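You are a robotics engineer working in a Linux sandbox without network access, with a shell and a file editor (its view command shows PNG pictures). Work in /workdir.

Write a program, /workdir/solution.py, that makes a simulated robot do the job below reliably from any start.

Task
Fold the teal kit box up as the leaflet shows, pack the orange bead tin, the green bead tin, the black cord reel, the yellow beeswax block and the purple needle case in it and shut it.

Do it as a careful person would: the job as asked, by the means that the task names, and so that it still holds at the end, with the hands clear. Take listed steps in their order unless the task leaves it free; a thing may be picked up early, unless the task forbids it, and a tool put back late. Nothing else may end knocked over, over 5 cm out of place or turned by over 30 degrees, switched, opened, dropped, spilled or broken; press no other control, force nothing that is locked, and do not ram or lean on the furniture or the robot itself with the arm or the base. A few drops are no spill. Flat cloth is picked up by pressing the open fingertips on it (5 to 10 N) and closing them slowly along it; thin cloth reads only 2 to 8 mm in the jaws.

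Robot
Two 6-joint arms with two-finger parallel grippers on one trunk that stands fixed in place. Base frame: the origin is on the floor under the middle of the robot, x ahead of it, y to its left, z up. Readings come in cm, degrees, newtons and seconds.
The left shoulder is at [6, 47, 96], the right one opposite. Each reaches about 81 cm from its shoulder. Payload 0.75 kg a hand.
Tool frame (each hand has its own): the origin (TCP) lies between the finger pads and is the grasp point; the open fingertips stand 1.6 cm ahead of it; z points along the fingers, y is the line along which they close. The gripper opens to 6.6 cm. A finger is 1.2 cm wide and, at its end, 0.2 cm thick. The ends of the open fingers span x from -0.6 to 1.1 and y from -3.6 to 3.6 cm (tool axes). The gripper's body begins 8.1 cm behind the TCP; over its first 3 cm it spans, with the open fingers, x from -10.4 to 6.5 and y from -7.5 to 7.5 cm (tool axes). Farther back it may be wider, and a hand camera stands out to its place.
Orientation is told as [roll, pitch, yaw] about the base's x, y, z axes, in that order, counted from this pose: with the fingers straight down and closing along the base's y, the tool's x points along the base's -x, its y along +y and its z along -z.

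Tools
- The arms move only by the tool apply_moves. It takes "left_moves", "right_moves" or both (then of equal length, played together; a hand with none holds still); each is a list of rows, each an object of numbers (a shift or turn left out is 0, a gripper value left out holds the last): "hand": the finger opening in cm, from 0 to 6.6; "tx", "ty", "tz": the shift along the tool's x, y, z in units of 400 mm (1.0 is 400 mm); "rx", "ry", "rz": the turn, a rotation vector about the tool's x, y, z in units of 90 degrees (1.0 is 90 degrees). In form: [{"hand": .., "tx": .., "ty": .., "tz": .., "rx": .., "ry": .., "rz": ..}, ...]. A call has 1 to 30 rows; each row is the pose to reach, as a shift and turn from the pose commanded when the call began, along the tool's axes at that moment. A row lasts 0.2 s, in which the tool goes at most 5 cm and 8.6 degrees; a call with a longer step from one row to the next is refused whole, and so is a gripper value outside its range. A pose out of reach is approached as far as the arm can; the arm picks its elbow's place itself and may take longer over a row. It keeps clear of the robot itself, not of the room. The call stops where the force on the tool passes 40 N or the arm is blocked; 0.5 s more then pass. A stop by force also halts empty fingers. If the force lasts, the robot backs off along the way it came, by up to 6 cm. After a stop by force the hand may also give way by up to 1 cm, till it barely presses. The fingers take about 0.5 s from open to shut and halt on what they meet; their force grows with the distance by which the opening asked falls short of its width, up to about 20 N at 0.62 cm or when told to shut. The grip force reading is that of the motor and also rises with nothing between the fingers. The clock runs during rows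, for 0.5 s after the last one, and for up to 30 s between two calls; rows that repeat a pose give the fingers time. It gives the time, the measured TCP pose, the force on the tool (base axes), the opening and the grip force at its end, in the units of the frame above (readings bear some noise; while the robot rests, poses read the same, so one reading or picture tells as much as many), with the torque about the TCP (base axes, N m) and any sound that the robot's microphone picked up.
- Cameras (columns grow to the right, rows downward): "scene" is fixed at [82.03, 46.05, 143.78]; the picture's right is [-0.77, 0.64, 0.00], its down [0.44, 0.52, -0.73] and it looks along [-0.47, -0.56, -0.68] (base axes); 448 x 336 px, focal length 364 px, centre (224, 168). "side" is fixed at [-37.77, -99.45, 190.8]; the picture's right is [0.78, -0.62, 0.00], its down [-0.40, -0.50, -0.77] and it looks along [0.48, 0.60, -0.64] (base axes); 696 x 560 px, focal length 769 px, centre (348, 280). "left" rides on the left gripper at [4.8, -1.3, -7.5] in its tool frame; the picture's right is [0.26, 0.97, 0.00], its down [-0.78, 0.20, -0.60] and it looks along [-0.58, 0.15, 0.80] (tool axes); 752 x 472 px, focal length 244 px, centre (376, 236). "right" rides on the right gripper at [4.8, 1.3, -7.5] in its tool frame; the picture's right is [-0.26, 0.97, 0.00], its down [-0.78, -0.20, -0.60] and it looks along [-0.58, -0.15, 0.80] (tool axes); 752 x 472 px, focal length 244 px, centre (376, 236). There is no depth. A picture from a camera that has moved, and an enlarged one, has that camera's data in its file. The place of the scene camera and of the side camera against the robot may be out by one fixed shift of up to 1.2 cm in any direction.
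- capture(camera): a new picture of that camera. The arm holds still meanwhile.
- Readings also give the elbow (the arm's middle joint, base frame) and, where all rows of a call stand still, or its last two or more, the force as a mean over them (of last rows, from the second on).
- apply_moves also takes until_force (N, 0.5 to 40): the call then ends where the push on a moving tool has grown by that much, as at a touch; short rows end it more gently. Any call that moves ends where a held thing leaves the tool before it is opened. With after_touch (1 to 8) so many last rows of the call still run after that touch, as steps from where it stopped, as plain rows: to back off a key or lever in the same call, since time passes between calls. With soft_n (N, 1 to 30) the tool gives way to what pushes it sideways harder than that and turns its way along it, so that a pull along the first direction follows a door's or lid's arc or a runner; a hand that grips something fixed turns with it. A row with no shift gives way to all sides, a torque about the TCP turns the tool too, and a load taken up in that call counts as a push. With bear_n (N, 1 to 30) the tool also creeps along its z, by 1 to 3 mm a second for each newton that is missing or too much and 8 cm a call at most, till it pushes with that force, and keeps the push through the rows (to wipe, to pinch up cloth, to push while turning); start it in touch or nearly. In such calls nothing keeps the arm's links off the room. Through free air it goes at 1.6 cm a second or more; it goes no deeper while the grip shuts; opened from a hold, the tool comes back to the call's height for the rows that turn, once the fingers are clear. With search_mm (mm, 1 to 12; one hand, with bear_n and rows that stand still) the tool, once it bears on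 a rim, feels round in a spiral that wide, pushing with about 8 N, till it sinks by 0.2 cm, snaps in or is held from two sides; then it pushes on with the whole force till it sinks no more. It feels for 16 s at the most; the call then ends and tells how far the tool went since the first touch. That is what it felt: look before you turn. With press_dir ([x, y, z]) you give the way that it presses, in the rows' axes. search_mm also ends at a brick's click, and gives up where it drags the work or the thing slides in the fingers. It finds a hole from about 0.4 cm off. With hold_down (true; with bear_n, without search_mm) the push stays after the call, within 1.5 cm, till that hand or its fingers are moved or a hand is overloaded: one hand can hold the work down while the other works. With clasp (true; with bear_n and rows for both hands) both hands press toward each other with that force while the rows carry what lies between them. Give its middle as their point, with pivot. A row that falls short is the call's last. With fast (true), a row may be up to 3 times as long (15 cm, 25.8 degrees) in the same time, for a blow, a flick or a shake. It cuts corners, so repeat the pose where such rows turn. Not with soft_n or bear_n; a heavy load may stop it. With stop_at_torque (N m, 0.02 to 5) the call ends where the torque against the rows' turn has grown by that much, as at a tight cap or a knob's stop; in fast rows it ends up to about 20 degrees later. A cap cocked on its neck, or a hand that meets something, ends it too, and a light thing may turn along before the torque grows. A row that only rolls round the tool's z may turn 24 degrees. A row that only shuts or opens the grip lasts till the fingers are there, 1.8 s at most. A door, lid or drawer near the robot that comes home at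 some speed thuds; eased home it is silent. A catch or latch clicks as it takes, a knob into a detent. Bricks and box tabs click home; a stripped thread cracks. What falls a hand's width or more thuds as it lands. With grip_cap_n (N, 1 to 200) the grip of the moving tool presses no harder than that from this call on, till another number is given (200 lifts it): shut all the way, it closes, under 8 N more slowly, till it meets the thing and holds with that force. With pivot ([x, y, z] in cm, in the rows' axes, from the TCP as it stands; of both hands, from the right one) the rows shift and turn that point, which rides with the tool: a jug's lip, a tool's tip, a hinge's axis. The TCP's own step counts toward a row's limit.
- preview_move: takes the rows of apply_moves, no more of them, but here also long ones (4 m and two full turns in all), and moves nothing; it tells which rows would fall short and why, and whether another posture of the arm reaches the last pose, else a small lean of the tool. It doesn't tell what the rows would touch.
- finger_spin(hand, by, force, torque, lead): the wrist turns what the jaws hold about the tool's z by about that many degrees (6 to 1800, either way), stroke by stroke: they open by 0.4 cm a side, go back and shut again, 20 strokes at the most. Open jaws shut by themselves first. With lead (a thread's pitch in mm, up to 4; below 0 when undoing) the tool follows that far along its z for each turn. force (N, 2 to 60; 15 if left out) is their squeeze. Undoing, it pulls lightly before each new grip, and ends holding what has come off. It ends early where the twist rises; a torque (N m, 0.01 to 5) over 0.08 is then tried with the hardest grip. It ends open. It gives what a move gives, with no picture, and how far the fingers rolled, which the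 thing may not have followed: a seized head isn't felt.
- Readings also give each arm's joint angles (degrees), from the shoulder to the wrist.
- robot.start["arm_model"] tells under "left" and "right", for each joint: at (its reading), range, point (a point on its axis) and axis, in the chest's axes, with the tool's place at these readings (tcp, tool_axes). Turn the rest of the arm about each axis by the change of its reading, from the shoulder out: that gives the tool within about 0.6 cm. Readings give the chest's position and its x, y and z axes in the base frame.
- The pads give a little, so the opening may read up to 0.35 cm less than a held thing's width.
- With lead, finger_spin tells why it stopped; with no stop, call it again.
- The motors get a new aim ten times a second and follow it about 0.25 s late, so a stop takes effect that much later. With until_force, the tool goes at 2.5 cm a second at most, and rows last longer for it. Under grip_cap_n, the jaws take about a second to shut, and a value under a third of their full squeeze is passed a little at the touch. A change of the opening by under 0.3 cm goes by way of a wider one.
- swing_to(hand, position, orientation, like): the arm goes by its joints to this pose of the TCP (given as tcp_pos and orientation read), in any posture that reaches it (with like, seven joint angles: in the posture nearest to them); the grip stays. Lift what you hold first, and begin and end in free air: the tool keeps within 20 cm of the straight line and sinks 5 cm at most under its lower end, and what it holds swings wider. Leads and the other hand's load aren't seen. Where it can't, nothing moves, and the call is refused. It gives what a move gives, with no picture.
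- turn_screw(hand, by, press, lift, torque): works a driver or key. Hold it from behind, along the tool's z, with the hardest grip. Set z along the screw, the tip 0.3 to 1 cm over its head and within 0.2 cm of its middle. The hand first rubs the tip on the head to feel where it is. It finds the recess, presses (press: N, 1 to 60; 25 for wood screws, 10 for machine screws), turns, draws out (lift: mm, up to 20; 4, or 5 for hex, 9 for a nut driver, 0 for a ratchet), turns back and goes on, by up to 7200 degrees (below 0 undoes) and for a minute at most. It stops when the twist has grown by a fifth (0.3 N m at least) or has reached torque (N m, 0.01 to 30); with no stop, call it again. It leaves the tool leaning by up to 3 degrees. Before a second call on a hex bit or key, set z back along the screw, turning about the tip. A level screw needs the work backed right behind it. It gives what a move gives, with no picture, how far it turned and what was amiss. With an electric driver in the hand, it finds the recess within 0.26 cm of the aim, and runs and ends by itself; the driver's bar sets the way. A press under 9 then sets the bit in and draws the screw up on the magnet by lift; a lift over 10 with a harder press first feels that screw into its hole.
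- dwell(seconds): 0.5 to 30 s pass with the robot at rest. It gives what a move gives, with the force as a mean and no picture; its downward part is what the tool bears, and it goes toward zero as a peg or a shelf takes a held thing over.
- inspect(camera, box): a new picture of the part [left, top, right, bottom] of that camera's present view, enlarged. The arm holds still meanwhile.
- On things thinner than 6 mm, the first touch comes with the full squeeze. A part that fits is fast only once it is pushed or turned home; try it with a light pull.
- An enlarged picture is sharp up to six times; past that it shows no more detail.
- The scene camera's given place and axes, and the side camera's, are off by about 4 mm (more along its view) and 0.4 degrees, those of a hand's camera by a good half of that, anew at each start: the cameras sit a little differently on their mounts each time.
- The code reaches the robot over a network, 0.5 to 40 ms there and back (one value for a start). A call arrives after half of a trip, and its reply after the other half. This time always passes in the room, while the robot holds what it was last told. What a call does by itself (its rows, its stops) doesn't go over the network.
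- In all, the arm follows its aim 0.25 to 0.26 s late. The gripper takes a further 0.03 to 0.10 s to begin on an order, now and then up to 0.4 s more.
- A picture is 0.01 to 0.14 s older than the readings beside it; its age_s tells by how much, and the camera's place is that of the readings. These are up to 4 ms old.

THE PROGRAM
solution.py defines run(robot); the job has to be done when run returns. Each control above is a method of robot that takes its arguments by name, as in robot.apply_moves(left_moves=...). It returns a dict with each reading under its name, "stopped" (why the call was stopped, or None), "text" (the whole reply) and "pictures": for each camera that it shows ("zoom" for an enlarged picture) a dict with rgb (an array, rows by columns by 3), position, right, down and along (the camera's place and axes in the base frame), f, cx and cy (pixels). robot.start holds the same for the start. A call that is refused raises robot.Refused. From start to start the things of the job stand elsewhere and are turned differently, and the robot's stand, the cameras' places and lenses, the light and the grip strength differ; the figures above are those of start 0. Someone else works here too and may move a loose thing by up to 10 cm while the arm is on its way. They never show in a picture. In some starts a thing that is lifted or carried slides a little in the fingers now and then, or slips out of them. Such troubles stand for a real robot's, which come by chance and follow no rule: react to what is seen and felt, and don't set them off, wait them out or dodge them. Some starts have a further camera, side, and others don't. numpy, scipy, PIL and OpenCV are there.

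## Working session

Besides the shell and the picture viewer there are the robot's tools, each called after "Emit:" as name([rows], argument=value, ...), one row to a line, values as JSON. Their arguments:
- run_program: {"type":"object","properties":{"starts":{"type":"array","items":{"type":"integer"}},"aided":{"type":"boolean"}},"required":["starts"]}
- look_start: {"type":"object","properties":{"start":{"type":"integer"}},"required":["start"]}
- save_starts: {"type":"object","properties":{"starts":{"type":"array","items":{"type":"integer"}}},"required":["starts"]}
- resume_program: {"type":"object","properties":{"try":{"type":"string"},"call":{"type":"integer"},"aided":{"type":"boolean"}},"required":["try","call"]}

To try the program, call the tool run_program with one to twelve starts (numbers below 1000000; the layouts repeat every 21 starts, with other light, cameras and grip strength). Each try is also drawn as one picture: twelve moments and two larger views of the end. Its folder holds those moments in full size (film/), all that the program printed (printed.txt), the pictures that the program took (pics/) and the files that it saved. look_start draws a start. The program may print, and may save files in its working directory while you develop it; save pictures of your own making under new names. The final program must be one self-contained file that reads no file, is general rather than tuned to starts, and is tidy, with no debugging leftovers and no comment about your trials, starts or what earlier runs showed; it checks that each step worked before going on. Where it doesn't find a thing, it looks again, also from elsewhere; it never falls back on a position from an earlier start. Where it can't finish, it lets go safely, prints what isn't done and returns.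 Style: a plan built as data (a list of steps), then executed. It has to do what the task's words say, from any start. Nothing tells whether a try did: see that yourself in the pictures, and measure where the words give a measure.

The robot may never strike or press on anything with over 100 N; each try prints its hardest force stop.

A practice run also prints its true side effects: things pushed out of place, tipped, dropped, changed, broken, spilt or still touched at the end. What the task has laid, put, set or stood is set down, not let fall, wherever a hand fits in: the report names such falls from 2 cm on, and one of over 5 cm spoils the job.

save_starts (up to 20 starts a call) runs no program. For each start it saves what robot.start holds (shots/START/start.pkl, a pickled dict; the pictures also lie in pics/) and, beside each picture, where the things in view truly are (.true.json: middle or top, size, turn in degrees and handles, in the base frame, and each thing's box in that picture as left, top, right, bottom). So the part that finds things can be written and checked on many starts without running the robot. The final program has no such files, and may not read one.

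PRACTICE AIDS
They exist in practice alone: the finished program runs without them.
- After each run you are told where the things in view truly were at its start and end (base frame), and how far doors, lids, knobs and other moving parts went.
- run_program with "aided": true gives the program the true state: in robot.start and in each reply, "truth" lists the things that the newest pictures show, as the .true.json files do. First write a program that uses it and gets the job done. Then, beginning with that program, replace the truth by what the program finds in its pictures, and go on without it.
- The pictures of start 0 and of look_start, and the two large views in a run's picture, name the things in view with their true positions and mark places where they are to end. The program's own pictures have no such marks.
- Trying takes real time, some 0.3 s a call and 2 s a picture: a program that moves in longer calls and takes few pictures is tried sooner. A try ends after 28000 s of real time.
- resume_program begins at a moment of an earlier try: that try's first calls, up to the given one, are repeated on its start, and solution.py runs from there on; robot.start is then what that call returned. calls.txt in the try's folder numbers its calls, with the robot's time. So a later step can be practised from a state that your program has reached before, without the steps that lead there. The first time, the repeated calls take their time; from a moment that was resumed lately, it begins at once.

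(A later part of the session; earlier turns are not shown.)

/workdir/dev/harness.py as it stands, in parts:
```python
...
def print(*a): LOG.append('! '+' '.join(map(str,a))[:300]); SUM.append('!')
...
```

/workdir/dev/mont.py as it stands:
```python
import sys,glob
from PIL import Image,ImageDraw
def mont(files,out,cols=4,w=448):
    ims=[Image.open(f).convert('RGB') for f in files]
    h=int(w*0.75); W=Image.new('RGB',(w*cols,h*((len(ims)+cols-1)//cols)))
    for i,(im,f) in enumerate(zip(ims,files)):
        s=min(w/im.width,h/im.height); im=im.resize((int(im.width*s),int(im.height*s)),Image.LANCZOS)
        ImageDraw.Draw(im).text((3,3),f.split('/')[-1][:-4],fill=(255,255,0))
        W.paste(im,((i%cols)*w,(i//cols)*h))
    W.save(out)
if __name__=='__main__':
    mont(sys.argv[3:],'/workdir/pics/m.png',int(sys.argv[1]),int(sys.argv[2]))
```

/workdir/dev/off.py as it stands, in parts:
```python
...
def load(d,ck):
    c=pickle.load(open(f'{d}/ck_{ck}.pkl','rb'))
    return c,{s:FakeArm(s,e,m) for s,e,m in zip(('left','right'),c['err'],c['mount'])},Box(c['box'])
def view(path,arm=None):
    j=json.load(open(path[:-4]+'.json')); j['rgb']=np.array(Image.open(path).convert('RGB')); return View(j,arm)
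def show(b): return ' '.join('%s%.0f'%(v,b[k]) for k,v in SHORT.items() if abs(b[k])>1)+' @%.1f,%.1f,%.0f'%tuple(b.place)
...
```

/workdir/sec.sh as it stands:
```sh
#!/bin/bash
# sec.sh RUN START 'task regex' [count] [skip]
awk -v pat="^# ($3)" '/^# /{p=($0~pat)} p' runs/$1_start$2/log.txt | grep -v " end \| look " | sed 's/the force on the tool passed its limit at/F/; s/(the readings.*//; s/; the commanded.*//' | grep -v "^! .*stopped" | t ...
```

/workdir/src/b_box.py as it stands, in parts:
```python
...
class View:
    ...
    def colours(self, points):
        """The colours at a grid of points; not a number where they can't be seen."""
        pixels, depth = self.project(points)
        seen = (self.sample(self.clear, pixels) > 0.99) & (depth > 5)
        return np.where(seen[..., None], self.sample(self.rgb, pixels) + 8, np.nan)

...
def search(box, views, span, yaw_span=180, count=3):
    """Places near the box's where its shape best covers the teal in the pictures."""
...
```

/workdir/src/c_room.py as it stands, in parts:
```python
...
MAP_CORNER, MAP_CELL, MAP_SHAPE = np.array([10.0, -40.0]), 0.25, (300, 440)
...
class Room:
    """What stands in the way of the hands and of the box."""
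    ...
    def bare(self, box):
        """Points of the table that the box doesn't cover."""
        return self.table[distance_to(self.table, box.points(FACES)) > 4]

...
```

```bash
cd /workdir; cat > lid.sh <<'EOF'
#!/bin/bash
# lid.sh RUN START task last first
./sec.sh $1 $2 "$3" 900 | awk -v m=${4:-1} -v k=${5:-1} '/^# /{n++} n>=k&&n<=m' | grep -v "carry\|aside\|measured\|held thing\|dragged" | sed 's/^ *[0-9]* //; s/\[\[\([-0-9.,]*\)\],\[\([-0-9.,]*\)\]\]/(\1 \2)/; s/ | / /; s/  */ /g; s/\([0-9]\.[0-9]\)[0-9]/\1/g; s/FW[0-9]* WT[0-9]* IW[0-9]* //; s/ t0//'
EOF
chmod +x lid.sh; sed -i 's/cut -c1-160/cut -c1-220/' sec.sh; ./lid.sh 090 7 lid; ./lid.sh 090 0 lid;  ./lid.sh 090 1 lid; ./lid.sh 090 6 lid
```

```text
# lid call 829 t=1400
route [34.0,16.0,0.0] 2.8 6.6 1 w6.5 g0 F-4/1 BW37 LID-0 FL54 @42.4,8.0,-19
hold [-0.0,0.0,-0.2] 17.8 w3.4 g0 F18/-5 BW36 LID-0 FL54 @34.7,15.7,-1
over (-8.9,17.4 -4.3,12.8) LB84 LW99 RB86 RW98 w6.5 g0 F-3/18 BW36 LID24 FL54 @34.7,15.3,-1 t1
bend (-7.9,14.6 -4.3,12.4) w4.2 g1 F2/16 BW36 LID26 FL79 @34.7,15.3,-1
bend (-7.8,14.1 -4.3,12.4) w3.9 g1 F1/16 BW36 LID27 FL88 @34.7,15.3,-1
bend (-7.3,13.4 -4.6,12.4) w2.8 g7 F2/17 BW36 LID27 FL118 @34.7,15.3,-1 t1
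bend (-7.4,13.3 -4.5,12.4) w3.0 g2 F2/17 BW36 LID27 FL112 @34.7,15.3,-1
bend (-7.4,13.1 -4.6,12.5) w2.8 g4 F2/17 BW36 LID28 FL116 @34.7,15.3,-1
bend (-7.4,13.2 -4.8,12.8) w2.5 g2 F3/21 BW36 LID28 FL113 @34.7,15.5,-1
over (-8.7,17.3 -4.1,12.6) LB84 LW99 RB86 RW98 w6.5 g0 F-2/19 BW36 LID25 FL68 @34.7,15.5,-1
bend (-7.5,14.3 -3.8,12.1) w4.2 g0 F1/19 BW36 LID25 FL89 @34.7,15.5,-1
bend (-7.5,13.8 -3.9,12.1) w3.9 g1 F1/18 BW36 LID27 FL98 @34.7,15.5,-1
bend (-7.2,13.4 -4.1,12.2) w3.3 g1 F2/18 BW36 LID28 FL109 @34.7,15.5,-1
bend (-6.9,13.0 -4.0,12.2) w3.0 g2 F3/18 BW36 LID27 FL120 @34.7,15.5,-1
bend (-6.8,12.8 -4.1,12.3) w2.7 g2 F2/18 BW36 LID27 FL127 @34.7,15.5,-1
bend (-6.4,12.5 -4.0,12.2) w2.4 g3 F3/18 BW36 LID27 FL135 @34.7,15.5,-1
lead 132 (-8.4,10.9 -6.2,11.2) LB84 LW99 RB86 RW98 w2.1 g4 F1/19 BW36 LID42 FL136 @34.7,15.6,0
lead 144 (-9.9,9.2 -7.4,10.0) LB84 LW99 RB86 RW98 w2.5 g2 F1/16 BW36 LID53 FL124 @34.8,15.6,0
lead 158 (-10.9,6.8 -8.7,8.1) LB84 LW99 RB86 RW98 w2.6 g3 F4/-3 BW36 LID67 FL121 @34.9,15.6,0
lead 168 (-11.1,4.8 -9.1,6.5) LB84 LW99 RB86 RW98 w2.5 g2 F3/-3 BW36 LID78 FL121 @34.9,15.6,0
home (-11.5,4.6 -8.7,5.5) LB84 LW99 RB86 RW98 w2.9 g0 F-3/-3 BW36 LID88 FL90 @34.7,16.0,-2
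home (-12.3,4.8 -8.8,5.0) LB84 LW99 RB86 RW98 w3.5 g0 F-3/-3 BW36 LID90 FL90 @34.6,15.7,-1
home (-12.7,5.2 -9.2,4.5) LB84 LW99 RB86 RW98 w3.6 g0 F-3/-3 BW36 LID93 FL87 @34.6,15.7,0
pressed (-12.6,4.8 -9.1,4.0) LB84 LW99 RB86 RW98 w3.5 g0 F6/-1 BW36 LID96 FL84 @34.6,15.7,0
= est BW87 LID91 FL61 LS90 LF90 LB83 LW98 RS90 RF90 RB86 RW98 @33.5,15.9,-1
= tru BW87 LID96 FL84 LS90 LF90 LB89 LW99 RS90 RF90 RB89 RW98 @34.4,15.9,-1
# lid call 704 t=1165
hold [-0.1,-0.0,-0.4] 20.4 w3.4 g0 F20/1 BW40 LID0 FL52 @33.4,18.6,0
over (-8.8,17.5 -4.2,12.7) LB86 LW100 RB85 RW98 w6.6 g0 F-3/18 BW40 LID26 FL52 @33.4,18.5,0 t1
bend (-7.6,14.7 -3.9,12.4) w4.2 g1 F1/17 BW40 LID26 FL79 @33.3,18.1,0
bend (-7.6,14.1 -4.1,12.4) w3.9 g1 F3/16 BW40 LID27 FL91 @33.3,18.1,0
bend (-7.5,13.8 -4.2,12.5) w3.5 g1 F3/18 BW40 LID28 FL98 @33.3,18.1,0
bend (-7.4,13.5 -4.2,12.6) w3.2 g2 F4/18 BW40 LID34 FL101 @33.3,18.1,0
bend (-6.9,13.1 -4.1,12.5) w2.9 g1 F3/18 BW40 LID45 FL103 @33.3,18.1,0
bend (-6.7,12.9 -4.1,12.5) w2.5 g2 F4/17 BW40 LID48 FL108 @33.3,18.1,0
over (-8.7,17.3 -4.1,12.5) LB86 LW100 RB85 RW98 w6.5 g0 F3/18 BW40 LID32 FL58 @33.3,18.1,0
bend (-7.5,14.3 -3.9,12.1) w4.2 g1 F3/18 BW40 LID38 FL74 @33.3,18.1,0
bend (-7.5,13.8 -3.9,12.1) w3.9 g1 F2/18 BW40 LID43 FL81 @33.3,18.1,0
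bend (-7.4,13.5 -4.0,12.2) w3.6 g2 F2/17 BW40 LID46 FL86 @33.3,18.1,0
bend (-7.1,13.1 -4.1,12.2) w3.1 g2 F2/18 BW40 LID50 FL95 @33.3,18.1,0
bend (-7.0,12.9 -4.2,12.3) w2.8 g1 F1/22 BW40 LID53 FL93 @33.3,18.2,0
bend (-6.8,13.1 -4.3,12.7) w2.5 g1 F2/21 BW40 LID56 FL86 @33.3,18.2,0
over (-8.6,17.3 -4.1,12.6) LB86 LW100 RB85 RW98 w6.5 g0 F3/20 BW40 LID41 FL58 @33.3,18.2,0
bend (-7.6,14.1 -3.9,11.9) w4.3 g0 F4/20 BW40 LID48 FL64 @33.3,18.2,0
bend (-7.5,13.6 -4.0,11.9) w3.9 g1 F2/20 BW40 LID51 FL72 @33.3,18.2,0
bend (-7.4,13.3 -4.0,12.0) w3.5 g1 F2/20 BW40 LID54 FL77 @33.3,18.2,0
bend (-7.2,12.9 -4.1,12.0) w3.2 g1 F2/20 BW40 LID59 FL81 @33.3,18.2,0
bend (-6.9,12.6 -4.1,12.0) w2.8 g0 F3/19 BW40 LID64 FL84 @33.4,18.2,0
bend (-6.7,12.4 -4.2,12.1) w2.5 g1 F2/22 BW40 LID66 FL89 @33.4,18.3,0
! lid: the flap slips from the fingers
= est BW49 LID37 FL54 LS90 LF90 LB86 LW98 RS90 RF90 RB86 RW94 @33.9,18.3,0
= tru BW50 LID37 FL58 LS90 LF90 LB86 LW100 RS90 RF90 RB86 RW97 @33.3,18.3,0
# lid call 752 t=1338
hold [0.1,-0.2,-0.2] 21.4 w3.5 g0 F21/2 BW40 LID0 FL51 @36.9,5.5,-40
over (-8.7,17.4 -4.1,12.6) LB87 LW99 RB86 RW98 w6.6 g0 F2/19 BW40 LID27 FL51 @37.0,5.6,-40
bend (-8.3,13.9 -4.7,11.6) w4.2 g1 F0/19 BW40 LID34 FL66 @37.0,5.6,-40
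bend (-8.4,13.1 -4.9,11.4) w3.9 g2 F-1/18 BW40 LID37 FL81 @37.0,5.6,-40
bend (-8.5,12.7 -5.1,11.4) w3.6 g2 F0/19 BW40 LID42 FL85 @37.0,5.6,-40
bend (-8.1,12.3 -4.9,11.3) w3.3 g4 F1/19 BW40 LID48 FL94 @37.0,5.6,-40
bend (-7.9,12.1 -5.0,11.5) w2.9 g1 F-2/20 BW40 LID55 FL90 @37.0,5.6,-40
bend (-7.5,12.0 -5.0,11.6) w2.5 g0 F1/18 BW40 LID64 FL82 @37.0,5.6,-40
over (-8.9,17.6 -4.3,12.9) LB87 LW99 RB86 RW98 w6.5 g0 F-3/20 BW40 LID43 FL56 @37.0,5.6,-40
bend (-7.9,13.8 -4.4,11.6) w4.2 g0 F-0/18 BW40 LID47 FL55 @37.0,5.6,-40
bend (-8.1,12.9 -4.6,11.1) w3.9 g1 F-2/18 BW40 LID55 FL63 @37.0,5.6,-40
bend (-8.0,12.5 -4.6,11.2) w3.5 g1 F-2/19 BW40 LID60 FL65 @37.0,5.6,-40
bend (-7.9,12.2 -4.7,11.2) w3.2 g1 F-1/19 BW40 LID64 FL69 @37.0,5.6,-40
bend (-7.6,12.0 -4.8,11.4) w2.9 g1 F-1/19 BW40 LID64 FL79 @37.0,5.6,-40
bend (-7.4,11.9 -4.8,11.5) w2.5 g1 F-0/18 BW40 LID64 FL86 @37.0,5.6,-40
over (-8.6,17.3 -4.1,12.6) LB87 LW99 RB86 RW98 w6.5 g0 F2/18 BW40 LID46 FL56 @37.0,5.6,-40
bend (-7.8,13.7 -4.2,11.4) w4.2 g0 F-1/18 BW40 LID50 FL56 @37.0,5.6,-40
bend (-7.9,12.7 -4.4,11.0) w3.9 g0 F-1/19 BW40 LID60 FL62 @37.0,5.6,-40
bend (-7.8,12.2 -4.5,11.0) w3.5 g1 F-2/19 BW40 LID64 FL67 @37.0,5.6,-40
bend (-7.8,12.0 -4.6,11.1) w3.2 g0 F-0/18 BW40 LID64 FL75 @37.0,5.6,-40
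bend (-7.7,11.8 -4.9,11.2) w2.9 g1 F-0/18 BW40 LID64 FL81 @37.0,5.6,-40
bend (-7.5,11.8 -5.0,11.4) w2.5 g2 F2/19 BW40 LID64 FL88 @37.0,5.6,-40
! lid: the flap slips from the fingers
= est BW42 LID45 FL54 LS90 LF90 LB88 LW99 RS90 RF90 RB86 RW94 @36.2,5.5,-39
= tru BW50 LID36 FL56 LS89 LF90 LB87 LW99 RS89 RF90 RB86 RW98 @36.9,5.4,-39
# lid call 764 t=1267
hold [-0.1,-0.0,-0.3] 20.4 w3.5 g0 F20/2 BW40 LID0 FL51 @35.9,15.8,1
over (-8.6,17.4 -4.1,12.6) LB86 LW98 RB85 RW98 w6.6 g0 F1/19 BW40 LID27 FL51 @35.9,15.8,1 t1
bend (-7.5,15.0 -3.9,12.1) w4.6 g1 F1/19 BW40 LID28 FL56 @35.9,15.8,1
bend (-7.6,14.3 -3.9,12.1) w4.2 g1 F2/19 BW40 LID28 FL73 @35.9,15.8,1
bend (-7.6,13.9 -4.1,12.2) w3.9 g1 F3/20 BW40 LID30 FL77 @35.9,15.8,1
bend (-7.5,13.6 -4.2,12.3) w3.5 g1 F3/19 BW40 LID31 FL86 @35.9,15.8,1
bend (-7.4,13.4 -4.3,12.5) w3.2 g1 F3/20 BW40 LID34 FL91 @35.9,15.8,1
bend (-7.1,13.0 -4.4,12.4) w2.7 g2 F2/20 BW40 LID38 FL101 @35.9,15.8,1
bend (-6.8,12.7 -4.3,12.3) w2.5 g1 F2/20 BW40 LID51 FL94 @35.9,15.8,1
over (-8.6,17.3 -4.1,12.6) LB86 LW98 RB85 RW98 w6.5 g0 F0/20 BW40 LID35 FL54 @35.9,15.8,1
bend (-7.2,14.7 -3.6,11.9) w4.5 g0 F0/21 BW40 LID36 FL55 @35.9,15.8,1
bend (-7.5,14.1 -3.8,11.9) w4.2 g0 F1/20 BW40 LID40 FL60 @35.9,15.8,1
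bend (-7.4,13.8 -3.9,12.1) w3.9 g1 F2/19 BW40 LID43 FL67 @35.9,15.8,1
bend (-7.3,13.3 -4.0,12.1) w3.5 g1 F2/20 BW40 LID47 FL74 @35.9,15.8,1
bend (-7.2,13.1 -4.1,12.2) w3.2 g1 F3/19 BW40 LID50 FL78 @35.9,15.8,1
bend (-6.9,12.8 -4.3,12.2) w2.7 g2 F2/20 BW40 LID52 FL86 @35.9,15.8,1
bend (-6.8,12.5 -4.2,12.2) w2.5 g0 F2/19 BW40 LID60 FL82 @35.9,15.8,1
over (-8.7,17.3 -4.2,12.5) LB86 LW98 RB85 RW98 w6.5 g0 F-1/19 BW40 LID42 FL54 @35.9,15.8,1
bend (-7.3,14.5 -3.7,11.7) w4.5 g0 F1/19 BW40 LID43 FL54 @35.9,15.8,1
bend (-7.3,14.0 -3.7,11.8) w4.2 g0 F1/20 BW40 LID46 FL56 @35.9,15.8,1
bend (-7.4,13.5 -3.8,11.8) w3.9 g1 F0/19 BW40 LID51 FL62 @35.9,15.8,1
bend (-7.1,13.2 -3.9,11.9) w3.5 g1 F2/20 BW40 LID54 FL68 @35.9,15.8,1
bend (-7.0,12.8 -3.9,11.9) w3.2 g1 F2/20 BW40 LID59 FL72 @35.9,15.8,1
bend (-6.8,12.5 -4.0,11.9) w2.8 g1 F3/20 BW40 LID63 FL75 @35.9,15.8,1
bend (-6.4,12.4 -4.1,12.0) w2.3 g1 F3/19 BW40 LID65 FL83 @35.9,15.8,1
! lid: the flap slips from the fingers
= est BW49 LID36 FL52 LS90 LF90 LB83 LW97 RS90 RF90 RB85 RW96 @36.3,15.8,2
= tru BW50 LID36 FL54 LS89 LF90 LB86 LW98 RS89 RF90 RB86 RW98 @36.0,15.8,2
```

```bash
cd /workdir && ./lid.sh 090 4 "back wall" 2; ./lid.sh 090 5 "back wall" 2;  ./lid.sh 090 0 "back wall"; ./lid.sh 090 7 "back wall"; ./sec.sh 090 2 purple 30
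```

```text
# back wall call 579 t=1015
hold [-0.1,-0.0,-0.2] 18.9 w3.5 g0 F19/1 BW-1 LID0 FL57 @35.5,13.5,-10 t1
grip (16.8,1.7 16.9,1.6) w0.1 g33 F7/18 BW-1 LID-0 FL57 @35.5,13.5,-10
raised (-4.2,17.0 -4.0,17.2) w0.1 g33 F1/19 BW-1 LID31 FL33 @35.6,13.6,-10 t2
= est BW28 LID15 FL49 LS90 LF90 LB84 LW99 RS90 RF90 RB85 RW97 @35.8,13.3,-11
= tru BW30 LID13 FL50 LS90 LF90 LB84 LW99 RS90 RF90 RB85 RW97 @35.5,13.2,-11
# back wall call 637 t=1103
hold [-0.2,-0.1,-0.1] 21.4 w3.5 g0 F21/2 BW30 LID13 FL50 @35.5,13.2,-11
grip (12.5,11.9 12.6,11.9) w0.1 g33 F0/20 BW30 LID11 FL50 @35.5,13.2,-11 t1
raised (-4.1,17.1 -4.0,17.3) w0.1 g33 F-0/19 BW30 LID25 FL34 @35.5,12.9,-11 t3
= est BW31 LID15 FL49 LS90 LF90 LB84 LW99 RS90 RF90 RB85 RW96 @35.8,12.6,-11
= tru BW34 LID12 FL50 LS90 LF90 LB85 LW99 RS90 RF90 RB85 RW97 @35.5,12.5,-12
# back wall call 514 t=983
route [36.0,8.0,-40.0] 0.8 25.5 1 w6.5 g0 F1/-0 BW0 LID0 FL55 @56.7,21.8,120
route [36.0,8.0,-40.0] 0.8 25.5 1 w6.5 g0 F-3/2 BW0 LID0 FL55 @56.7,21.8,120
hold [0.1,-0.1,-0.2] 18.5 w3.5 g0 F18/2 BW-0 LID0 FL55 @36.4,7.6,-40
grip (17.0,1.7 17.2,1.6) w0.2 g24 F3/18 BW-0 LID0 FL58 @36.4,7.6,-40
raised (-3.8,17.1 -3.7,17.2) w0.2 g23 F0/20 BW-0 LID86 FL21 @36.4,7.9,-39 t14
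= est BW2 LID39 FL49 LS90 LF90 LB83 LW99 RS90 RF90 RB80 RW97 @36.0,7.5,-40
= tru BW4 LID38 FL49 LS90 LF90 LB83 LW100 RS90 RF90 RB80 RW97 @36.2,7.3,-40
# back wall call 562 t=1059
hold [-0.2,-0.1,-0.2] 19.6 w3.4 g0 F20/2 BW4 LID38 FL49 @36.3,7.3,-41
grip (13.5,10.1 13.7,10.1) w0.2 g23 F2/18 BW4 LID34 FL50 @36.3,7.3,-41 t1
raised (-3.9,17.1 -3.7,17.2) w0.2 g23 F-1/19 BW4 LID87 FL21 @36.4,7.4,-41 t14
= est BW3 LID40 FL49 LS90 LF90 LB83 LW99 RS90 RF90 RB80 RW97 @35.8,6.9,-42
= tru BW4 LID39 FL49 LS90 LF90 LB83 LW100 RS90 RF90 RB80 RW97 @35.9,6.7,-42
# back wall call 502 t=885
route [34.0,20.0,0.0] 0.8 19.7 1 w6.5 g0 F-2/0 BW-0 LID-0 FL55 @56.0,21.7,119
hold [-0.1,-0.0,-0.3] 20.7 w3.5 g0 F21/3 BW-0 LID0 FL55 @33.3,19.5,0
grip (17.0,1.8 17.2,1.7) w0.2 g20 F3/20 BW-0 LID0 FL59 @33.3,19.5,0
raised (-4.3,17.1 -4.1,17.2) w0.2 g20 F1/19 BW-0 LID12 FL37 @33.5,19.5,-1 t1
= est BW41 FL52 LS90 LF90 LB87 LW99 RS90 RF90 RB85 RW96 @34.0,19.3,-1
= tru BW41 FL52 LS90 LF90 LB86 LW100 RS90 RF90 RB85 RW98 @33.5,19.5,-1
# back wall call 671 t=1182
heard click, click
hold [-0.1,-0.0,-0.2] 20.9 w3.4 g0 F21/2 BW0 LID-0 FL55 @42.3,9.2,-20
grip (17.1,1.7 17.3,1.6) w0.1 g25 F4/21 BW0 LID-0 FL57 @42.3,9.2,-20
raised (-4.0,17.4 -3.9,17.6) w0.1 g25 F0/18 BW0 LID11 FL40 @42.3,8.8,-20 t1
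= est BW36 LID2 FL53 LS90 LF90 LB84 LW99 RS90 RF90 RB86 RW98 @41.3,8.6,-20
= tru BW38 FL54 LS89 LF90 LB85 LW99 RS89 RF90 RB86 RW98 @42.1,8.5,-21
# purple needle case call 640 t=1170
  644 measured right [43.84,-4.97,33.22] [44.1,-5.17,31.33] [31.5,2.0,45.0] w6.59 g0 F0/2 |  @35.0,14.9,-8 t0
  648 carry 1.93 w1.93 g10 F2/2 |  @35.0,14.9,-8 t0
  649 carry 1.93 w1.93 g10 F-4/2 |  @35.0,14.9,-8 t0
  650 carry 1.93 w1.93 g10 F-2/2 |  @35.0,14.9,-8 t0
= est FW90 WT83 IW96 BW40 LID1 FL48 LS90 LF90 LB85 LW98 RS90 RF90 RB88 RW94 @36.2,13.6,-9
= tru FW89 WT83 IW96 BW41 LID2 FL48 LS89 LF90 LB84 LW99 RS89 RF90 RB88 RW95 @35.0,14.9,-8 t0
# purple needle case call 661 t=1199
  663 measured left [31.0,2.5,51.83] None [38.84,11.17,-8.98] w6.59 g0 F1/3 |  @35.0,14.9,-8 t0
  673 measured left [31.4,2.17,48.8] None [38.84,11.17,-8.98] w6.59 g0 F1/3 |  @35.0,14.9,-8 t0
  683 measured left [31.4,2.1,49.0] None [38.84,11.17,-8.98] w6.59 g0 F1/2 |  @35.0,14.9,-8 t0
  693 measured left [31.59,2.24,47.91] None [38.84,11.17,-8.98] w6.59 g0 F1/1 |  @35.0,14.9,-8 t0
  703 measured left [31.03,1.72,48.84] None [38.84,11.17,-8.98] w6.59 g0 F1/4 |  @35.0,14.9,-8 t0
! purple needle case: the purple needle case can't be made out
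= est FW90 WT83 IW96 BW40 LID1 FL48 LS90 LF90 LB85 LW98 RS90 RF90 RB88 RW95 @36.2,13.8,-9
= tru FW89 WT83 IW96 BW41 LID2 FL48 LS89 LF90 LB84 LW99 RS89 RF90 RB88 RW95 @35.0,14.9,-8 t0
# purple needle case call 716 t=1257
  718 measured left [31.12,2.47,51.67] None [38.86,11.33,-8.76] w6.59 g0 F1/2 |  @35.0,14.9,-8 t0
  728 measured left [31.73,2.54,48.98] None [38.86,11.33,-8.76] w6.59 g0 F0/2 |  @35.0,14.9,-8 t0
  738 measured left [31.86,2.56,49.13] None [38.86,11.33,-8.76] w6.59 g0 F0/3 |  @35.0,14.9,-8 t0
  748 measured left [31.28,2.39,50.54] None [38.86,11.33,-8.76] w6.59 g0 F1/2 |  @35.0,14.9,-8 t0
  758 measured left [31.93,2.51,48.07] None [38.86,11.33,-8.76] w6.59 g0 F2/2 |  @35.0,14.9,-8 t0
! purple needle case: the purple needle case can't be made out
= est FW90 WT83 IW96 BW39 LID2 FL48 LS90 LF90 LB85 LW99 RS90 RF90 RB88 RW94 @36.1,14.1,-9
= tru FW89 WT83 IW96 BW41 LID2 FL48 LS89 LF90 LB84 LW99 RS89 RF90 RB88 RW95 @35.0,14.9,-8 t0
# purple needle case call 774 t=1319
  777 measured left [32.01,2.41,48.58] None [38.81,11.67,-8.74] w6.59 g0 F0/4 |  @35.0,14.9,-8 t0
  787 measured left [31.28,2.3,49.79] None [38.81,11.67,-8.74] w6.59 g0 F1/2 |  @35.0,14.9,-8 t0
  797 measured left [31.87,2.64,49.76] None [38.81,11.67,-8.74] w6.59 g0 F1/3 |  @35.0,14.9,-8 t0
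  807 measured left [31.92,2.56,47.59] None [38.81,11.67,-8.74] w6.59 g0 F1/3 |  @35.0,14.9,-8 t0
```

```bash
cd /workdir && grep -n "capture" runs/090_start2/calls.txt | awk '$1>0' | sed -n 1,200p | awk -F'[: ]+' '$2>640 && $2<690' | cut -c1-100 | head; ls runs/090_start2/pics | grep png | awk -F_ '$1>690 && $1<740' | tr '\n' ' '; ls runs/090_start7/r*.png; ./sec.sh 090 5 "right back ear" 14 | cut -c1-130; ./sec.sh 090 2 "left back ear" 14 | cut -c1-130; ./sec.sh 090 0 "(left|right) back ear" 14 | cut -c1-130; ./sec.sh 090 3 yellow 60 | grep "measured\|route\|^!" | cut -c1-150
```

```text
644:644 1176.6 s capture
663:663 1201.1 s capture
666:666 1205.1 s capture
668:668 1206.5 s capture
670:670 1207.7 s capture
673:673 1211.8 s capture
676:676 1215.8 s capture
678:678 1217.1 s capture
680:680 1218.4 s capture
683:683 1222.4 s capture
696_zoom.png 700_right.png 717_zoom.png 719_left.png 722_right.png 724_right.png 726_right.png 729_left.png 732_right.png 734_right.png 736_right.png 739_left.png runs/090_start7/r733.png
runs/090_start7/r849.png
runs/090_start7/r865.png
runs/090_start7/r875.png
runs/090_start7/r877.png
runs/090_start7/r881.png
runs/090_start7/r884.png
runs/090_start7/r892.png
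# right back ear call 184 t=333
  188 down [-0.3,0.24,-0.21] w6.44 g0 F17/1 | RB-6 @39.3,20.6,-103 t0
  189 swept w0.70 g2 F26/-1 | RB135 @39.1,20.6,-102 t0
= est LS79 LF77 LB84 RS78 RF77 RB80 @38.7,20.8,-103
= tru LS79 LF76 LB84 RS78 RF74 RB80 @38.8,20.5,-103 t0
# right back ear call 194 t=366
  198 down [-0.22,0.31,-0.16] w6.40 g0 F18/-0 | RB80 @38.7,20.6,-103 t0
  199 swept w0.62 g15 F26/-0 | RB132 @38.7,20.6,-103 t0
= est LS79 LF77 LB84 RS77 RF77 RB80 @38.2,20.7,-103
= tru LS79 LF76 LB84 RS77 RF74 RB80 @38.4,20.5,-103 t0
# right back ear call 204 t=407
  208 down [-0.26,0.49,-0.17] w6.44 g0 F18/0 | RB80 @38.2,20.7,-103 t0
  209 swept w0.74 g3 F25/-0 | RB133 @38.2,20.7,-103 t0
= est LS79 LF77 LB84 RS74 RF76 RB80 @37.8,21.0,-103
# left back ear call 234 t=407
  238 down [-0.48,0.38,-0.24] w6.49 g0 F17/-0 | LB-12 @43.5,24.5,-133 t0
  239 swept w0.71 g2 F25/-1 | LB137 @43.5,24.6,-134 t0
= est LS81 LF77 LB80 RS74 RF92 @44.4,23.9,-134
= tru LS82 LF75 LB81 RS75 RF80 RB-3 @43.4,25.1,-133 t0
# left back ear call 244 t=438
  248 down [-0.42,0.17,-0.27] w6.47 g0 F19/-0 | LB80 @43.2,25.1,-133 t0
  249 swept w0.67 g1 F24/1 | LB134 @43.2,25.1,-133 t0
= est LS79 LF76 LB80 RS74 RF97 @43.9,24.7,-134
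= tru LS80 LF75 LB81 RS75 RF80 RB-3 @42.9,25.6,-132 t0
# left back ear call 254 t=480
  258 down [-0.41,0.35,-0.27] w6.51 g0 F19/0 | LB80 @42.7,25.6,-132 t0
  259 swept w0.63 g2 F27/-0 | LB138 @42.7,25.8,-133 t0
= est LS78 LF76 LB80 RS74 RF97 @43.7,25.2,-133
# left back ear call 204 t=351
  208 down [-0.32,0.13,-0.29] w6.40 g0 F17/-1 | LB-12 @41.8,12.9,47 t0
  209 swept w0.59 g1 F34/1 | LB145 @41.7,13.0,46 t0
= est LS77 LF80 LB87 RS77 RF81 @42.3,13.1,47
= tru LS76 LF79 LB86 RS77 RF80 RB-10 @41.8,12.9,46 t0
# right back ear call 215 t=383
  219 down [-0.12,0.33,-0.11] w6.40 g0 F16/0 | RB-10 @41.6,13.0,46 t0
  220 swept w0.91 g6 F32/-1 | RB144 @41.3,13.4,47 t0
= est LS75 LF80 LB86 RS77 RF80 RB85 @41.9,13.8,47
= tru LS76 LF79 LB86 RS78 RF80 RB85 @41.3,13.4,47 t0
  532 measured right [59.0,-24.14,0.0] [58.75,-24.84,0.0] [29.0,-6.64,0.0] w6.60 g0 F0/2 |  @35.8,6.2,-40 t0
  550 measured left [28.61,-6.27,35.27] [29.51,-7.82,0.0] [31.98,7.13,-40.11] w6.60 g0 F0/2 |  @35.8,6.2,-40 t0
  553 measured right [29.51,-7.82,0.0] [29.26,-6.92,180.0] [29.0,-6.64,0.0] w6.60 g0 F1/3 |  @35.8,6.2,-40 t0
  571 measured left [28.49,-6.12,31.92] [28.84,-6.92,180.0] [31.92,7.08,-40.05] w6.60 g0 F0/3 |  @35.8,6.2,-40 t0
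  574 measured right [28.84,-6.92,0.0] [28.84,-6.62,180.0] [29.0,-6.64,0.0] w6.60 g0 F2/2 |  @35.8,6.2,-40 t0
  594 measured left [28.66,-5.93,35.76] None [31.95,7.13,-40.07] w6.60 g0 F-1/2 |  @35.8,6.2,-40 t0
  597 measured right [28.56,-6.98,0.78] [29.11,-6.53,180.0] [29.0,-6.64,0.0] w6.60 g0 F1/2 |  @35.8,6.2,-40 t0
  612 measured left [28.44,-6.08,37.06] None [31.94,7.09,-40.07] w6.60 g0 F1/1 |  @35.8,6.2,-40 t0
  615 measured right [27.98,-7.0,-3.68] [28.88,-6.8,180.0] [29.0,-6.64,0.0] w6.60 g0 F1/1 |  @35.8,6.2,-40 t0
  630 measured left [28.61,-6.04,30.17] [29.01,-6.79,180.0] [31.96,7.13,-40.05] w6.60 g0 F1/2 |  @35.8,6.2,-40 t0
  632 measured left [29.01,-6.79,-0.0] [29.06,-6.74,180.0] [31.96,7.13,-40.05] w6.60 g0 F-2/2 |  @35.8,6.2,-40 t0
```

```bash
cd /workdir && ls runs/090_start3/pics | grep png | awk -F_ '$1>575 && $1<680' | tr '\n' ' '; python3 dev/mont.py 3 600 runs/090_start2/pics/719_left.png runs/090_start2/pics/700_right.png runs/090_start2/pics/717_zoom.png runs/090_start7/r849.png runs/090_start7/r877.png runs/090_start7/r881.png
```

```text
581_zoom.png 583_zoom.png 587_right.png 603_zoom.png 605_left.png 608_right.png 625_zoom.png 627_left.png 630_right.png 648_zoom.png 650_left.png 653_right.png 667_zoom.png 669_left.png 672_right.png 
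```

View /workdir/pics/m.png

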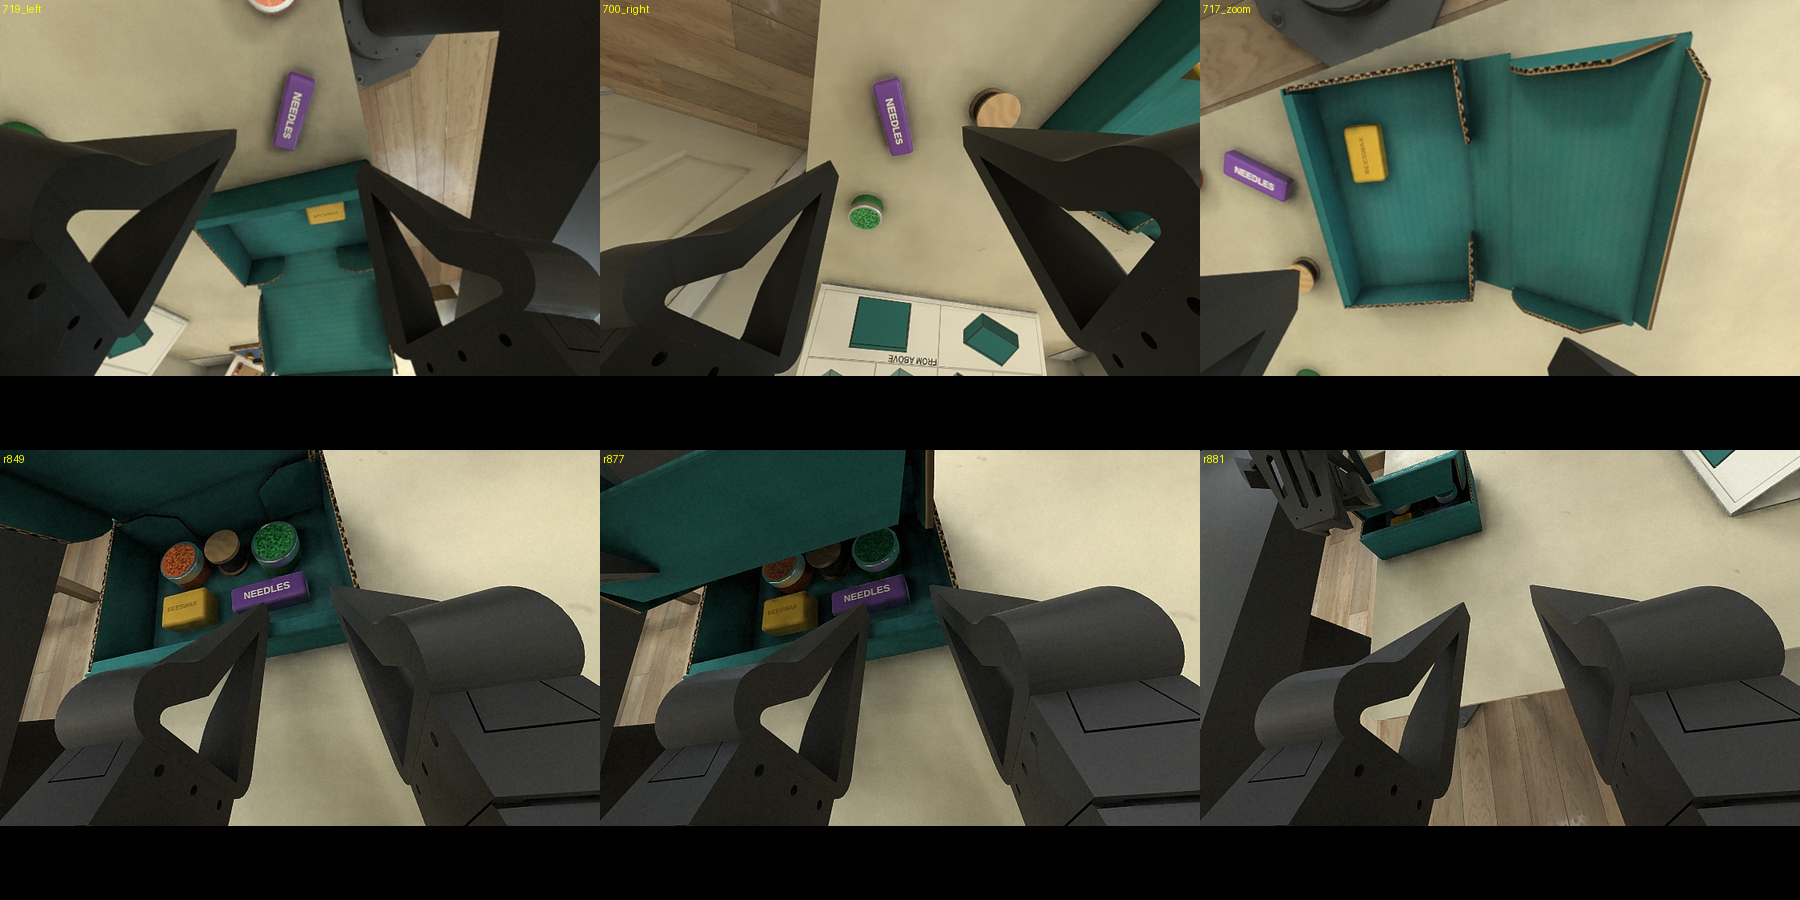

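```bash
cd /workdir && cat >> dev/off.py <<'EOF'
def room_of(c):
    r=Room(); m=np.unpackbits(np.frombuffer(zlib.decompress(c['clutter']),np.uint8))[:MAP_SHAPE[0]*MAP_SHAPE[1]].reshape(MAP_SHAPE)>0
    r.to_clutter=ndimage.distance_transform_edt(~m)*MAP_CELL; r.far_edge=np.tile(c['edge'].astype(float),(MAP_SHAPE[0],1)); r.table=c['table'].astype(float); r.rightmost=c['rightmost']; return r
EOF
cat > /tmp/a.py <<'EOF'
exec(open('/workdir/dev/off.py').read())
d='/workdir/runs/090_start2'; c,arms,box=load(d,661); r=room_of(c)
v=view(f'{d}/pics/719_left.png',arms['left']); t=v.colours(r.bare(box)[None])[0]; ok=np.isfinite(t[:,0]); print(ok.sum(),np.nanmedian(t,0), np.percentile(t[ok,0],[10,30,50,70,90]))
d='/workdir/runs/090_start3'; print(glob.glob(d+'/ck_5*'))
c,arms,box=load(d,max(int(re.search(r'ck_(\d+)',f)[1]) for f in glob.glob(d+'/ck_5??.pkl'))); r=room_of(c); print(show(box))
for f in ('605_left','627_left','650_left','669_left'):
    v=view(f'{d}/pics/{f}.png',arms['left']); t=v.colours(r.bare(box)[None])[0]; ok=np.isfinite(t[:,0]); print(ok.sum(),np.nanmedian(t,0), np.percentile(t[ok,0],[10,30,50,70,90]))
EOF
python3 /tmp/a.py; python3 dev/mont.py 3 600 runs/090_start3/pics/{603_zoom,605_left,608_right}.png; for s in 0 9 6; do ./sec.sh 090 $s "yellow|purple|orange|green|black" 200 | grep "measured\|route\|^!" | cut -c1-100; done
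```

```text
751 [ 61.489563 113.73811  101.12214 ] [ 43.30666351  56.21070099  61.48956299 177.82554626 198.11181641]
['/workdir/runs/090_start3/ck_528.pkl', '/workdir/runs/090_start3/ck_592.pkl', '/workdir/runs/090_start3/ck_569.pkl', '/workdir/runs/090_start3/ck_548.pkl']
FW90 WT83 IW96 BW41 FL52 LS90 LF90 LB86 LW100 RS90 RF90 RB86 RW99 @36.1,6.3,-40
495 [125.671906 114.49402   97.98134 ] [ 50.55944061  56.70929794 125.67190552 156.49355774 165.56695557]
485 [137.4654   127.90823   99.801674] [ 54.78141098  57.61202087 137.46539307 159.85773926 167.31608276]
490 [130.97952  120.97409  104.752426] [ 53.00436249  60.59432564 130.97952271 167.11898804 176.52295837]
489 [123.11193 116.17831 101.55054] [ 52.09260406  58.93499908 123.11193085 162.80353394 172.02853699]
  533 measured right [51.31,-20.65,11.42] [51.74,-20.57,45.0] [29.0,5.0,0.0] w6.61 g0 F1/2 |  @33.5,
  535 measured right [51.74,-20.57,45.0] [51.79,-20.62,45.0] [29.0,5.0,45.0] w6.61 g0 F0/3 |  @33.5,
  553 measured left [30.54,5.75,-53.95] [29.11,4.62,45.0] [30.55,17.12,-0.41] w6.61 g0 F1/3 |  @33.5
  555 measured left [29.11,4.62,-135.0] [29.09,4.8,45.0] [30.55,17.12,179.59] w6.61 g0 F0/2 |  @33.5
  573 measured right [60.1,-13.6,28.65] [60.63,-14.01,33.69] [34.0,5.0,45.0] w6.61 g0 F1/2 |  @33.3,
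  592 measured left [33.49,5.23,45.05] [34.27,4.86,43.03] [36.81,16.48,0.23] w6.61 g0 F2/3 |  @33.3,
  609 measured right [44.28,-22.28,29.46] [44.25,-21.87,116.57] [29.0,5.0,30.0] w6.61 g0 F0/3 |  @33
  624 measured left [29.09,4.02,-72.79] [28.49,4.92,90.0] [29.9,20.64,-14.96] w6.61 g0 F2/3 |  @33.4
  639 measured right [33.75,-22.5,-77.01] [34.0,-22.1,90.0] [29.0,5.0,-75.0] w6.58 g0 F4/-4 |  @33.4
  658 measured left [28.82,3.92,-89.3] [28.67,4.67,90.0] [38.06,20.49,-30.14] w6.58 g0 F2/2 |  @33.4
  673 measured right [54.12,-13.93,-21.67] [54.12,-13.78,45.0] [34.0,5.0,-15.0] w6.58 g0 F0/-4 |  @3
  689 measured left [33.85,3.9,-55.53] [33.8,4.7,180.0] [33.95,20.9,-60.18] w6.58 g0 F0/2 |  @33.4,1
  567 measured right [51.89,-11.29,-40.92] [52.27,-11.49,146.31] [34.0,-6.12,315.0] w6.60 g0 F1/2 | 
  588 measured left [33.22,-4.53,45.39] [34.22,-6.03,135.0] [34.23,7.08,-39.82] w6.57 g0 F0/3 |  @38
  590 measured left [34.22,-6.03,135.0] [34.25,-5.85,135.0] [34.23,7.08,140.18] w6.57 g0 F-1/2 |  @3
! yellow beeswax block: the yellow beeswax block isn't in the hand
  608 measured right [30.42,-14.58,-45.16] [30.47,-14.63,135.0] [34.0,-6.12,315.0] w6.60 g0 F2/2 |  
  623 measured left [32.88,-4.58,47.32] [34.01,-6.01,135.0] [34.27,7.07,-39.79] w6.60 g0 F0/3 |  @38
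  625 measured left [34.01,-6.01,135.0] [33.98,-5.78,135.0] [34.27,7.07,140.21] w6.60 g0 F-2/2 |  @3
  639 measured left [37.73,-11.41,-72.84] [37.95,-12.06,106.86] [39.32,2.82,-39.86] w6.60 g0 F1/0 | 
  662 measured right [38.5,-20.2,4.53] [38.65,-18.95,90.0] [36.41,10.26,-24.46] w6.60 g0 F3/4 |  @38
  681 measured left [29.0,-3.62,-330.0] [29.75,-3.67,45.0] [42.8,5.16,-309.47] w6.60 g0 F2/3 |  @38.
  704 measured right [46.57,-21.12,-68.01] [46.74,-20.64,153.43] [29.0,-3.62,-75.0] w6.60 g0 F1/3 | 
  727 measured left [28.75,-3.88,34.54] [29.15,-3.78,135.0] [39.84,7.97,35.54] w6.57 g0 F2/2 |  @38.
  617 measured left [49.28,1.11,-57.07] [49.88,0.96,111.8] [32.66,14.12,-0.49] w6.58 g0 F1/2 |  @36.
  637 measured right [49.6,-5.33,10.28] [50.28,-5.47,12.8] [34.0,-4.7,0.0] w6.60 g0 F1/3 |  @35.9,15
  658 measured left [33.42,-3.52,-3.4] [33.87,-4.52,180.0] [39.3,13.83,0.83] w6.60 g0 F0/2 |  @35.9,
  678 measured left [39.0,2.8,-195.0] None [32.07,17.9,166.02] w6.60 g0 F1/0 |  @35.9,15.8,1 t0
  680 measured left [32.64,14.44,-0.27] None [32.07,17.9,-28.98] w6.60 g0 F-2/0 |  @35.9,15.8,1 t0
  682 measured left [39.47,2.35,-0.27] [39.07,2.75,90.0] [32.07,17.9,1.02] w6.60 g0 F0/0 |  @35.9,15
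  702 measured right [59.25,-7.2,65.3] [59.38,-6.59,153.44] [39.0,2.8,75.0] w6.60 g0 F1/-4 |  @35.9,
  721 measured left [38.82,1.62,-87.48] [38.76,2.19,71.57] [40.3,18.06,-89.16] w6.60 g0 F-0/2 |  @35
  737 measured left [31.5,2.8,-60.0] [31.83,2.89,26.57] [36.15,18.36,-59.09] w6.58 g0 F0/-0 |  @35.9
! black cord reel: the black cord reel isn't in the hand
  747 measured left [36.72,5.0,22.46] [37.12,4.7,26.56] [36.17,18.33,-13.92] w6.60 g0 F2/0 |  @35.9,
```

View /workdir/pics/m.png

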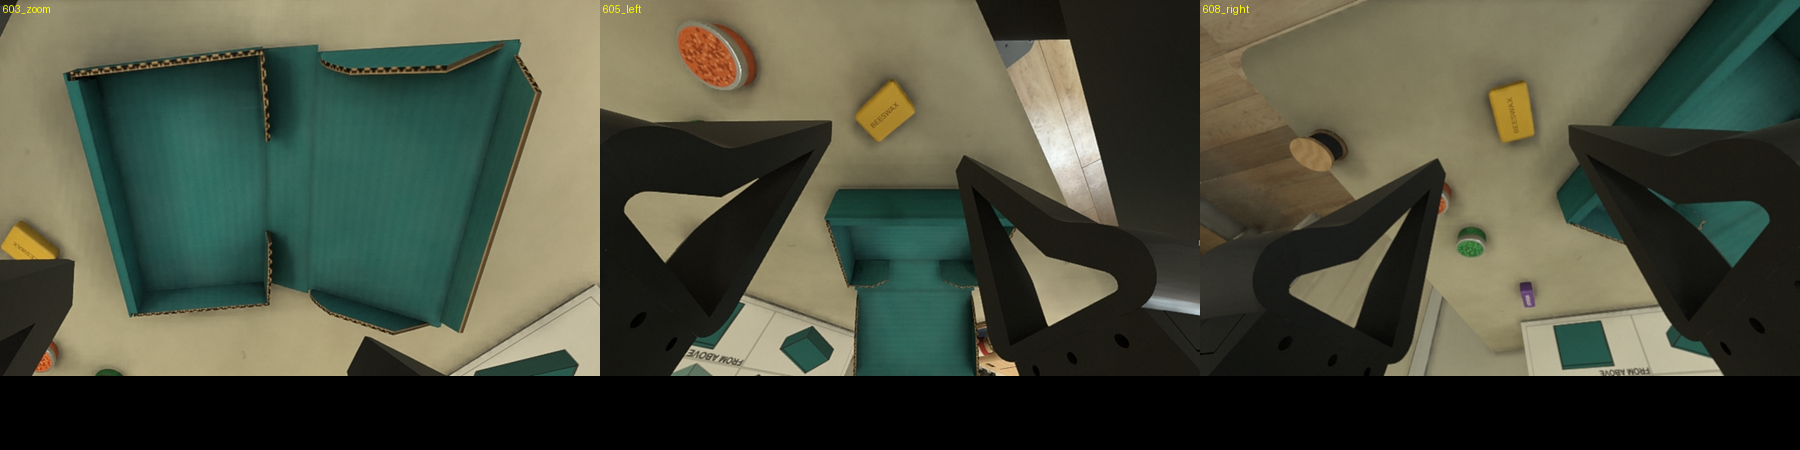

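```bash
cd /workdir && ./sec.sh 090 1 "wall top" 70 | grep -v "route\|= est" | sed 's/^ *[0-9]* //; s/@.*//' | cut -c1-110 | tail -32; echo; ./sec.sh 090 7 "wall top|front wall" 70 | grep -v "route\|= est\|carry\|measured\|aside" | sed 's/^ *[0-9]* //; s/@.*//' | cut -c1-110 | tail -32
```

```text
shut [[-1.77,0.22],[4.02,-0.0]] w5.80 g11 F22/-0 | FW-0 WT9 IW-1 
tilt [[-1.71,0.33],[2.09,3.84]] w5.17 g0 F32/0 | FW-0 WT51 IW13 
= tru WT24 LS83 LF75 LB87 RS78 RF77 RB85 
# wall top call 261 t=497
shut [[-1.34,0.22],[4.08,0.25]] w5.42 g9 F15/-0 | FW-0 WT25 IW1 
stroke 1.94 [[-0.95,0.37],[0.07,1.32]] w1.40 g0 F19/-0 | FW-0 WT24 IW0 
= tru WT24 LS83 LF75 LB86 RS78 RF77 RB85 
# wall top call 273 t=521
shut [[-1.39,0.23],[4.05,0.24]] w5.44 g9 F15/-0 | FW-0 WT26 IW1 
stroke 1.94 [[-0.96,0.36],[0.09,1.33]] w1.42 g0 F19/-1 | FW-0 WT24 IW0 
= tru WT24 LS83 LF75 LB86 RS78 RF77 RB85 
# wall top call 285 t=544
shut [[-1.49,0.23],[3.99,0.23]] w5.48 g10 F16/0 | FW-0 WT25 IW1 
STOP stopped in row 20 (left hand): the held thing left the tool
stroke 1.93 [[-0.51,0.96],[1.93,3.23]] w3.34 g16 F19/1 | FW-0 WT56 IW14 
= tru WT25 LS83 LF75 LB86 RS78 RF76 RB85 
# wall top call 297 t=569
shut [[-1.48,0.26],[4.06,0.27]] w5.54 g9 F17/1 | FW-0 WT27 IW-0 
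stroke 1.97 [[-0.48,0.84],[2.0,3.19]] w3.42 g15 F21/-1 | FW-0 WT58 IW14 
= tru WT26 LS83 LF75 LB86 RS78 RF76 RB84 
# wall top call 309 t=602
shut [[-1.38,0.23],[4.07,0.23]] w5.45 g8 F16/0 | FW-0 WT28 IW0 
stroke 1.96 [[-0.28,0.84],[2.18,3.18]] w3.40 g15 F20/0 | FW-0 WT58 IW14 
= tru WT25 LS83 LF74 LB86 RS78 RF76 RB84 
# wall top call 321 t=634
shut [[-1.45,0.26],[4.09,0.28]] w5.54 g9 F16/-0 | FW-0 WT26 IW0 
stroke 1.99 [[0.02,1.03],[2.23,3.15]] w3.06 g16 F22/-0 | FW-0 WT64 IW14 
= tru WT28 LS82 LF74 LB85 RS78 RF76 RB84 
# wall top call 333 t=666
shut [[-1.68,0.23],[3.76,0.25]] w5.44 g3 F17/0 | FW-0 WT34 IW1 
stroke 2.06 [[0.1,1.29],[2.09,3.21]] w2.77 g14 F23/0 | FW-0 WT69 IW13 
= tru WT49 IW2 LS82 LF74 LB85 RS78 RF76 RB84 

shut [[-1.12,0.19],[4.58,-0.05]] w5.70 g10 F23/0 | FW-0 WT1 IW-0 
tilt [[-0.98,0.25],[2.96,3.85]] w5.34 g0 F28/-1 | FW-0 WT11 IW-1 
= tru WT11 IW-1 LS80 LF79 LB84 RS85 RF75 RB86 
# wall top call 259 t=479
shut [[-1.98,0.16],[4.09,-0.07]] w6.08 g13 F18/0 | FW-0 WT11 IW-1 
tilt [[-1.78,0.26],[1.98,3.73]] w5.12 g0 F31/-0 | FW-0 WT56 IW13 
= tru WT27 LS80 LF78 LB84 RS85 RF75 RB86 
# wall top call 276 t=505
shut [[-1.28,0.19],[4.26,0.19]] w5.54 g9 F16/0 | FW-0 WT29 IW1 
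stroke 1.97 [[-0.48,0.29],[0.55,1.25]] w1.41 g0 F20/0 | FW-0 WT28 IW1 
= tru WT28 LS80 LF78 LB84 RS85 RF75 RB86 
# wall top call 288 t=528
shut [[-1.45,0.2],[4.12,0.22]] w5.57 g8 F16/0 | FW-0 WT30 IW2 
stroke 2.03 [[-0.18,0.36],[2.96,3.38]] w4.35 g14 F19/-0 | FW-0 WT42 IW9 
= tru WT23 LS80 LF78 LB84 RS85 RF75 RB86 
# wall top call 300 t=551
shut [[-2.71,0.18],[3.79,-0.06]] w6.50 g12 F17/0 | FW-0 WT24 IW-0 
tilt [[-2.36,0.25],[1.2,3.52]] w4.83 g0 F29/-1 | FW0 WT76 IW10 
= tru WT40 LS80 LF78 LB84 RS85 RF75 RB86 
# wall top call 317 t=577
shut [[-2.39,0.17],[3.05,0.16]] w5.44 g2 F15/-0 | FW0 WT50 IW4 
stroke 2.46 [[-2.15,0.29],[-0.64,1.68]] w2.05 g0 F19/-0 | FW0 WT125 IW7 
= tru WT70 IW2 LS80 LF79 LB84 RS85 RF76 RB86 
# front wall call 329 t=600
! front wall: the black cord reel isn't in the hand
= tru WT70 IW2 LS80 LF79 LB84 RS85 RF76 RB86 
# front wall call 361 t=645
hold [-0.16,-0.35,-0.33] 24.90 w3.49 g0 F25/2 | FW0 WT70 IW1 
grip [[5.35,3.0],[5.53,2.94]] w0.19 g25 F2/23 | FW0 WT72 IW-0 
lifted [[3.32,4.55],[3.5,4.61]] w0.19 g25 F-5/22 | FW21 WT85 IW0 
lifted [[1.24,6.66],[1.45,6.72]] w0.22 g24 F-2/22 | FW60 WT54 IW-5 
= tru FW28 WT70 LS82 LF79 LB84 RS80 RF76 RB86 
```

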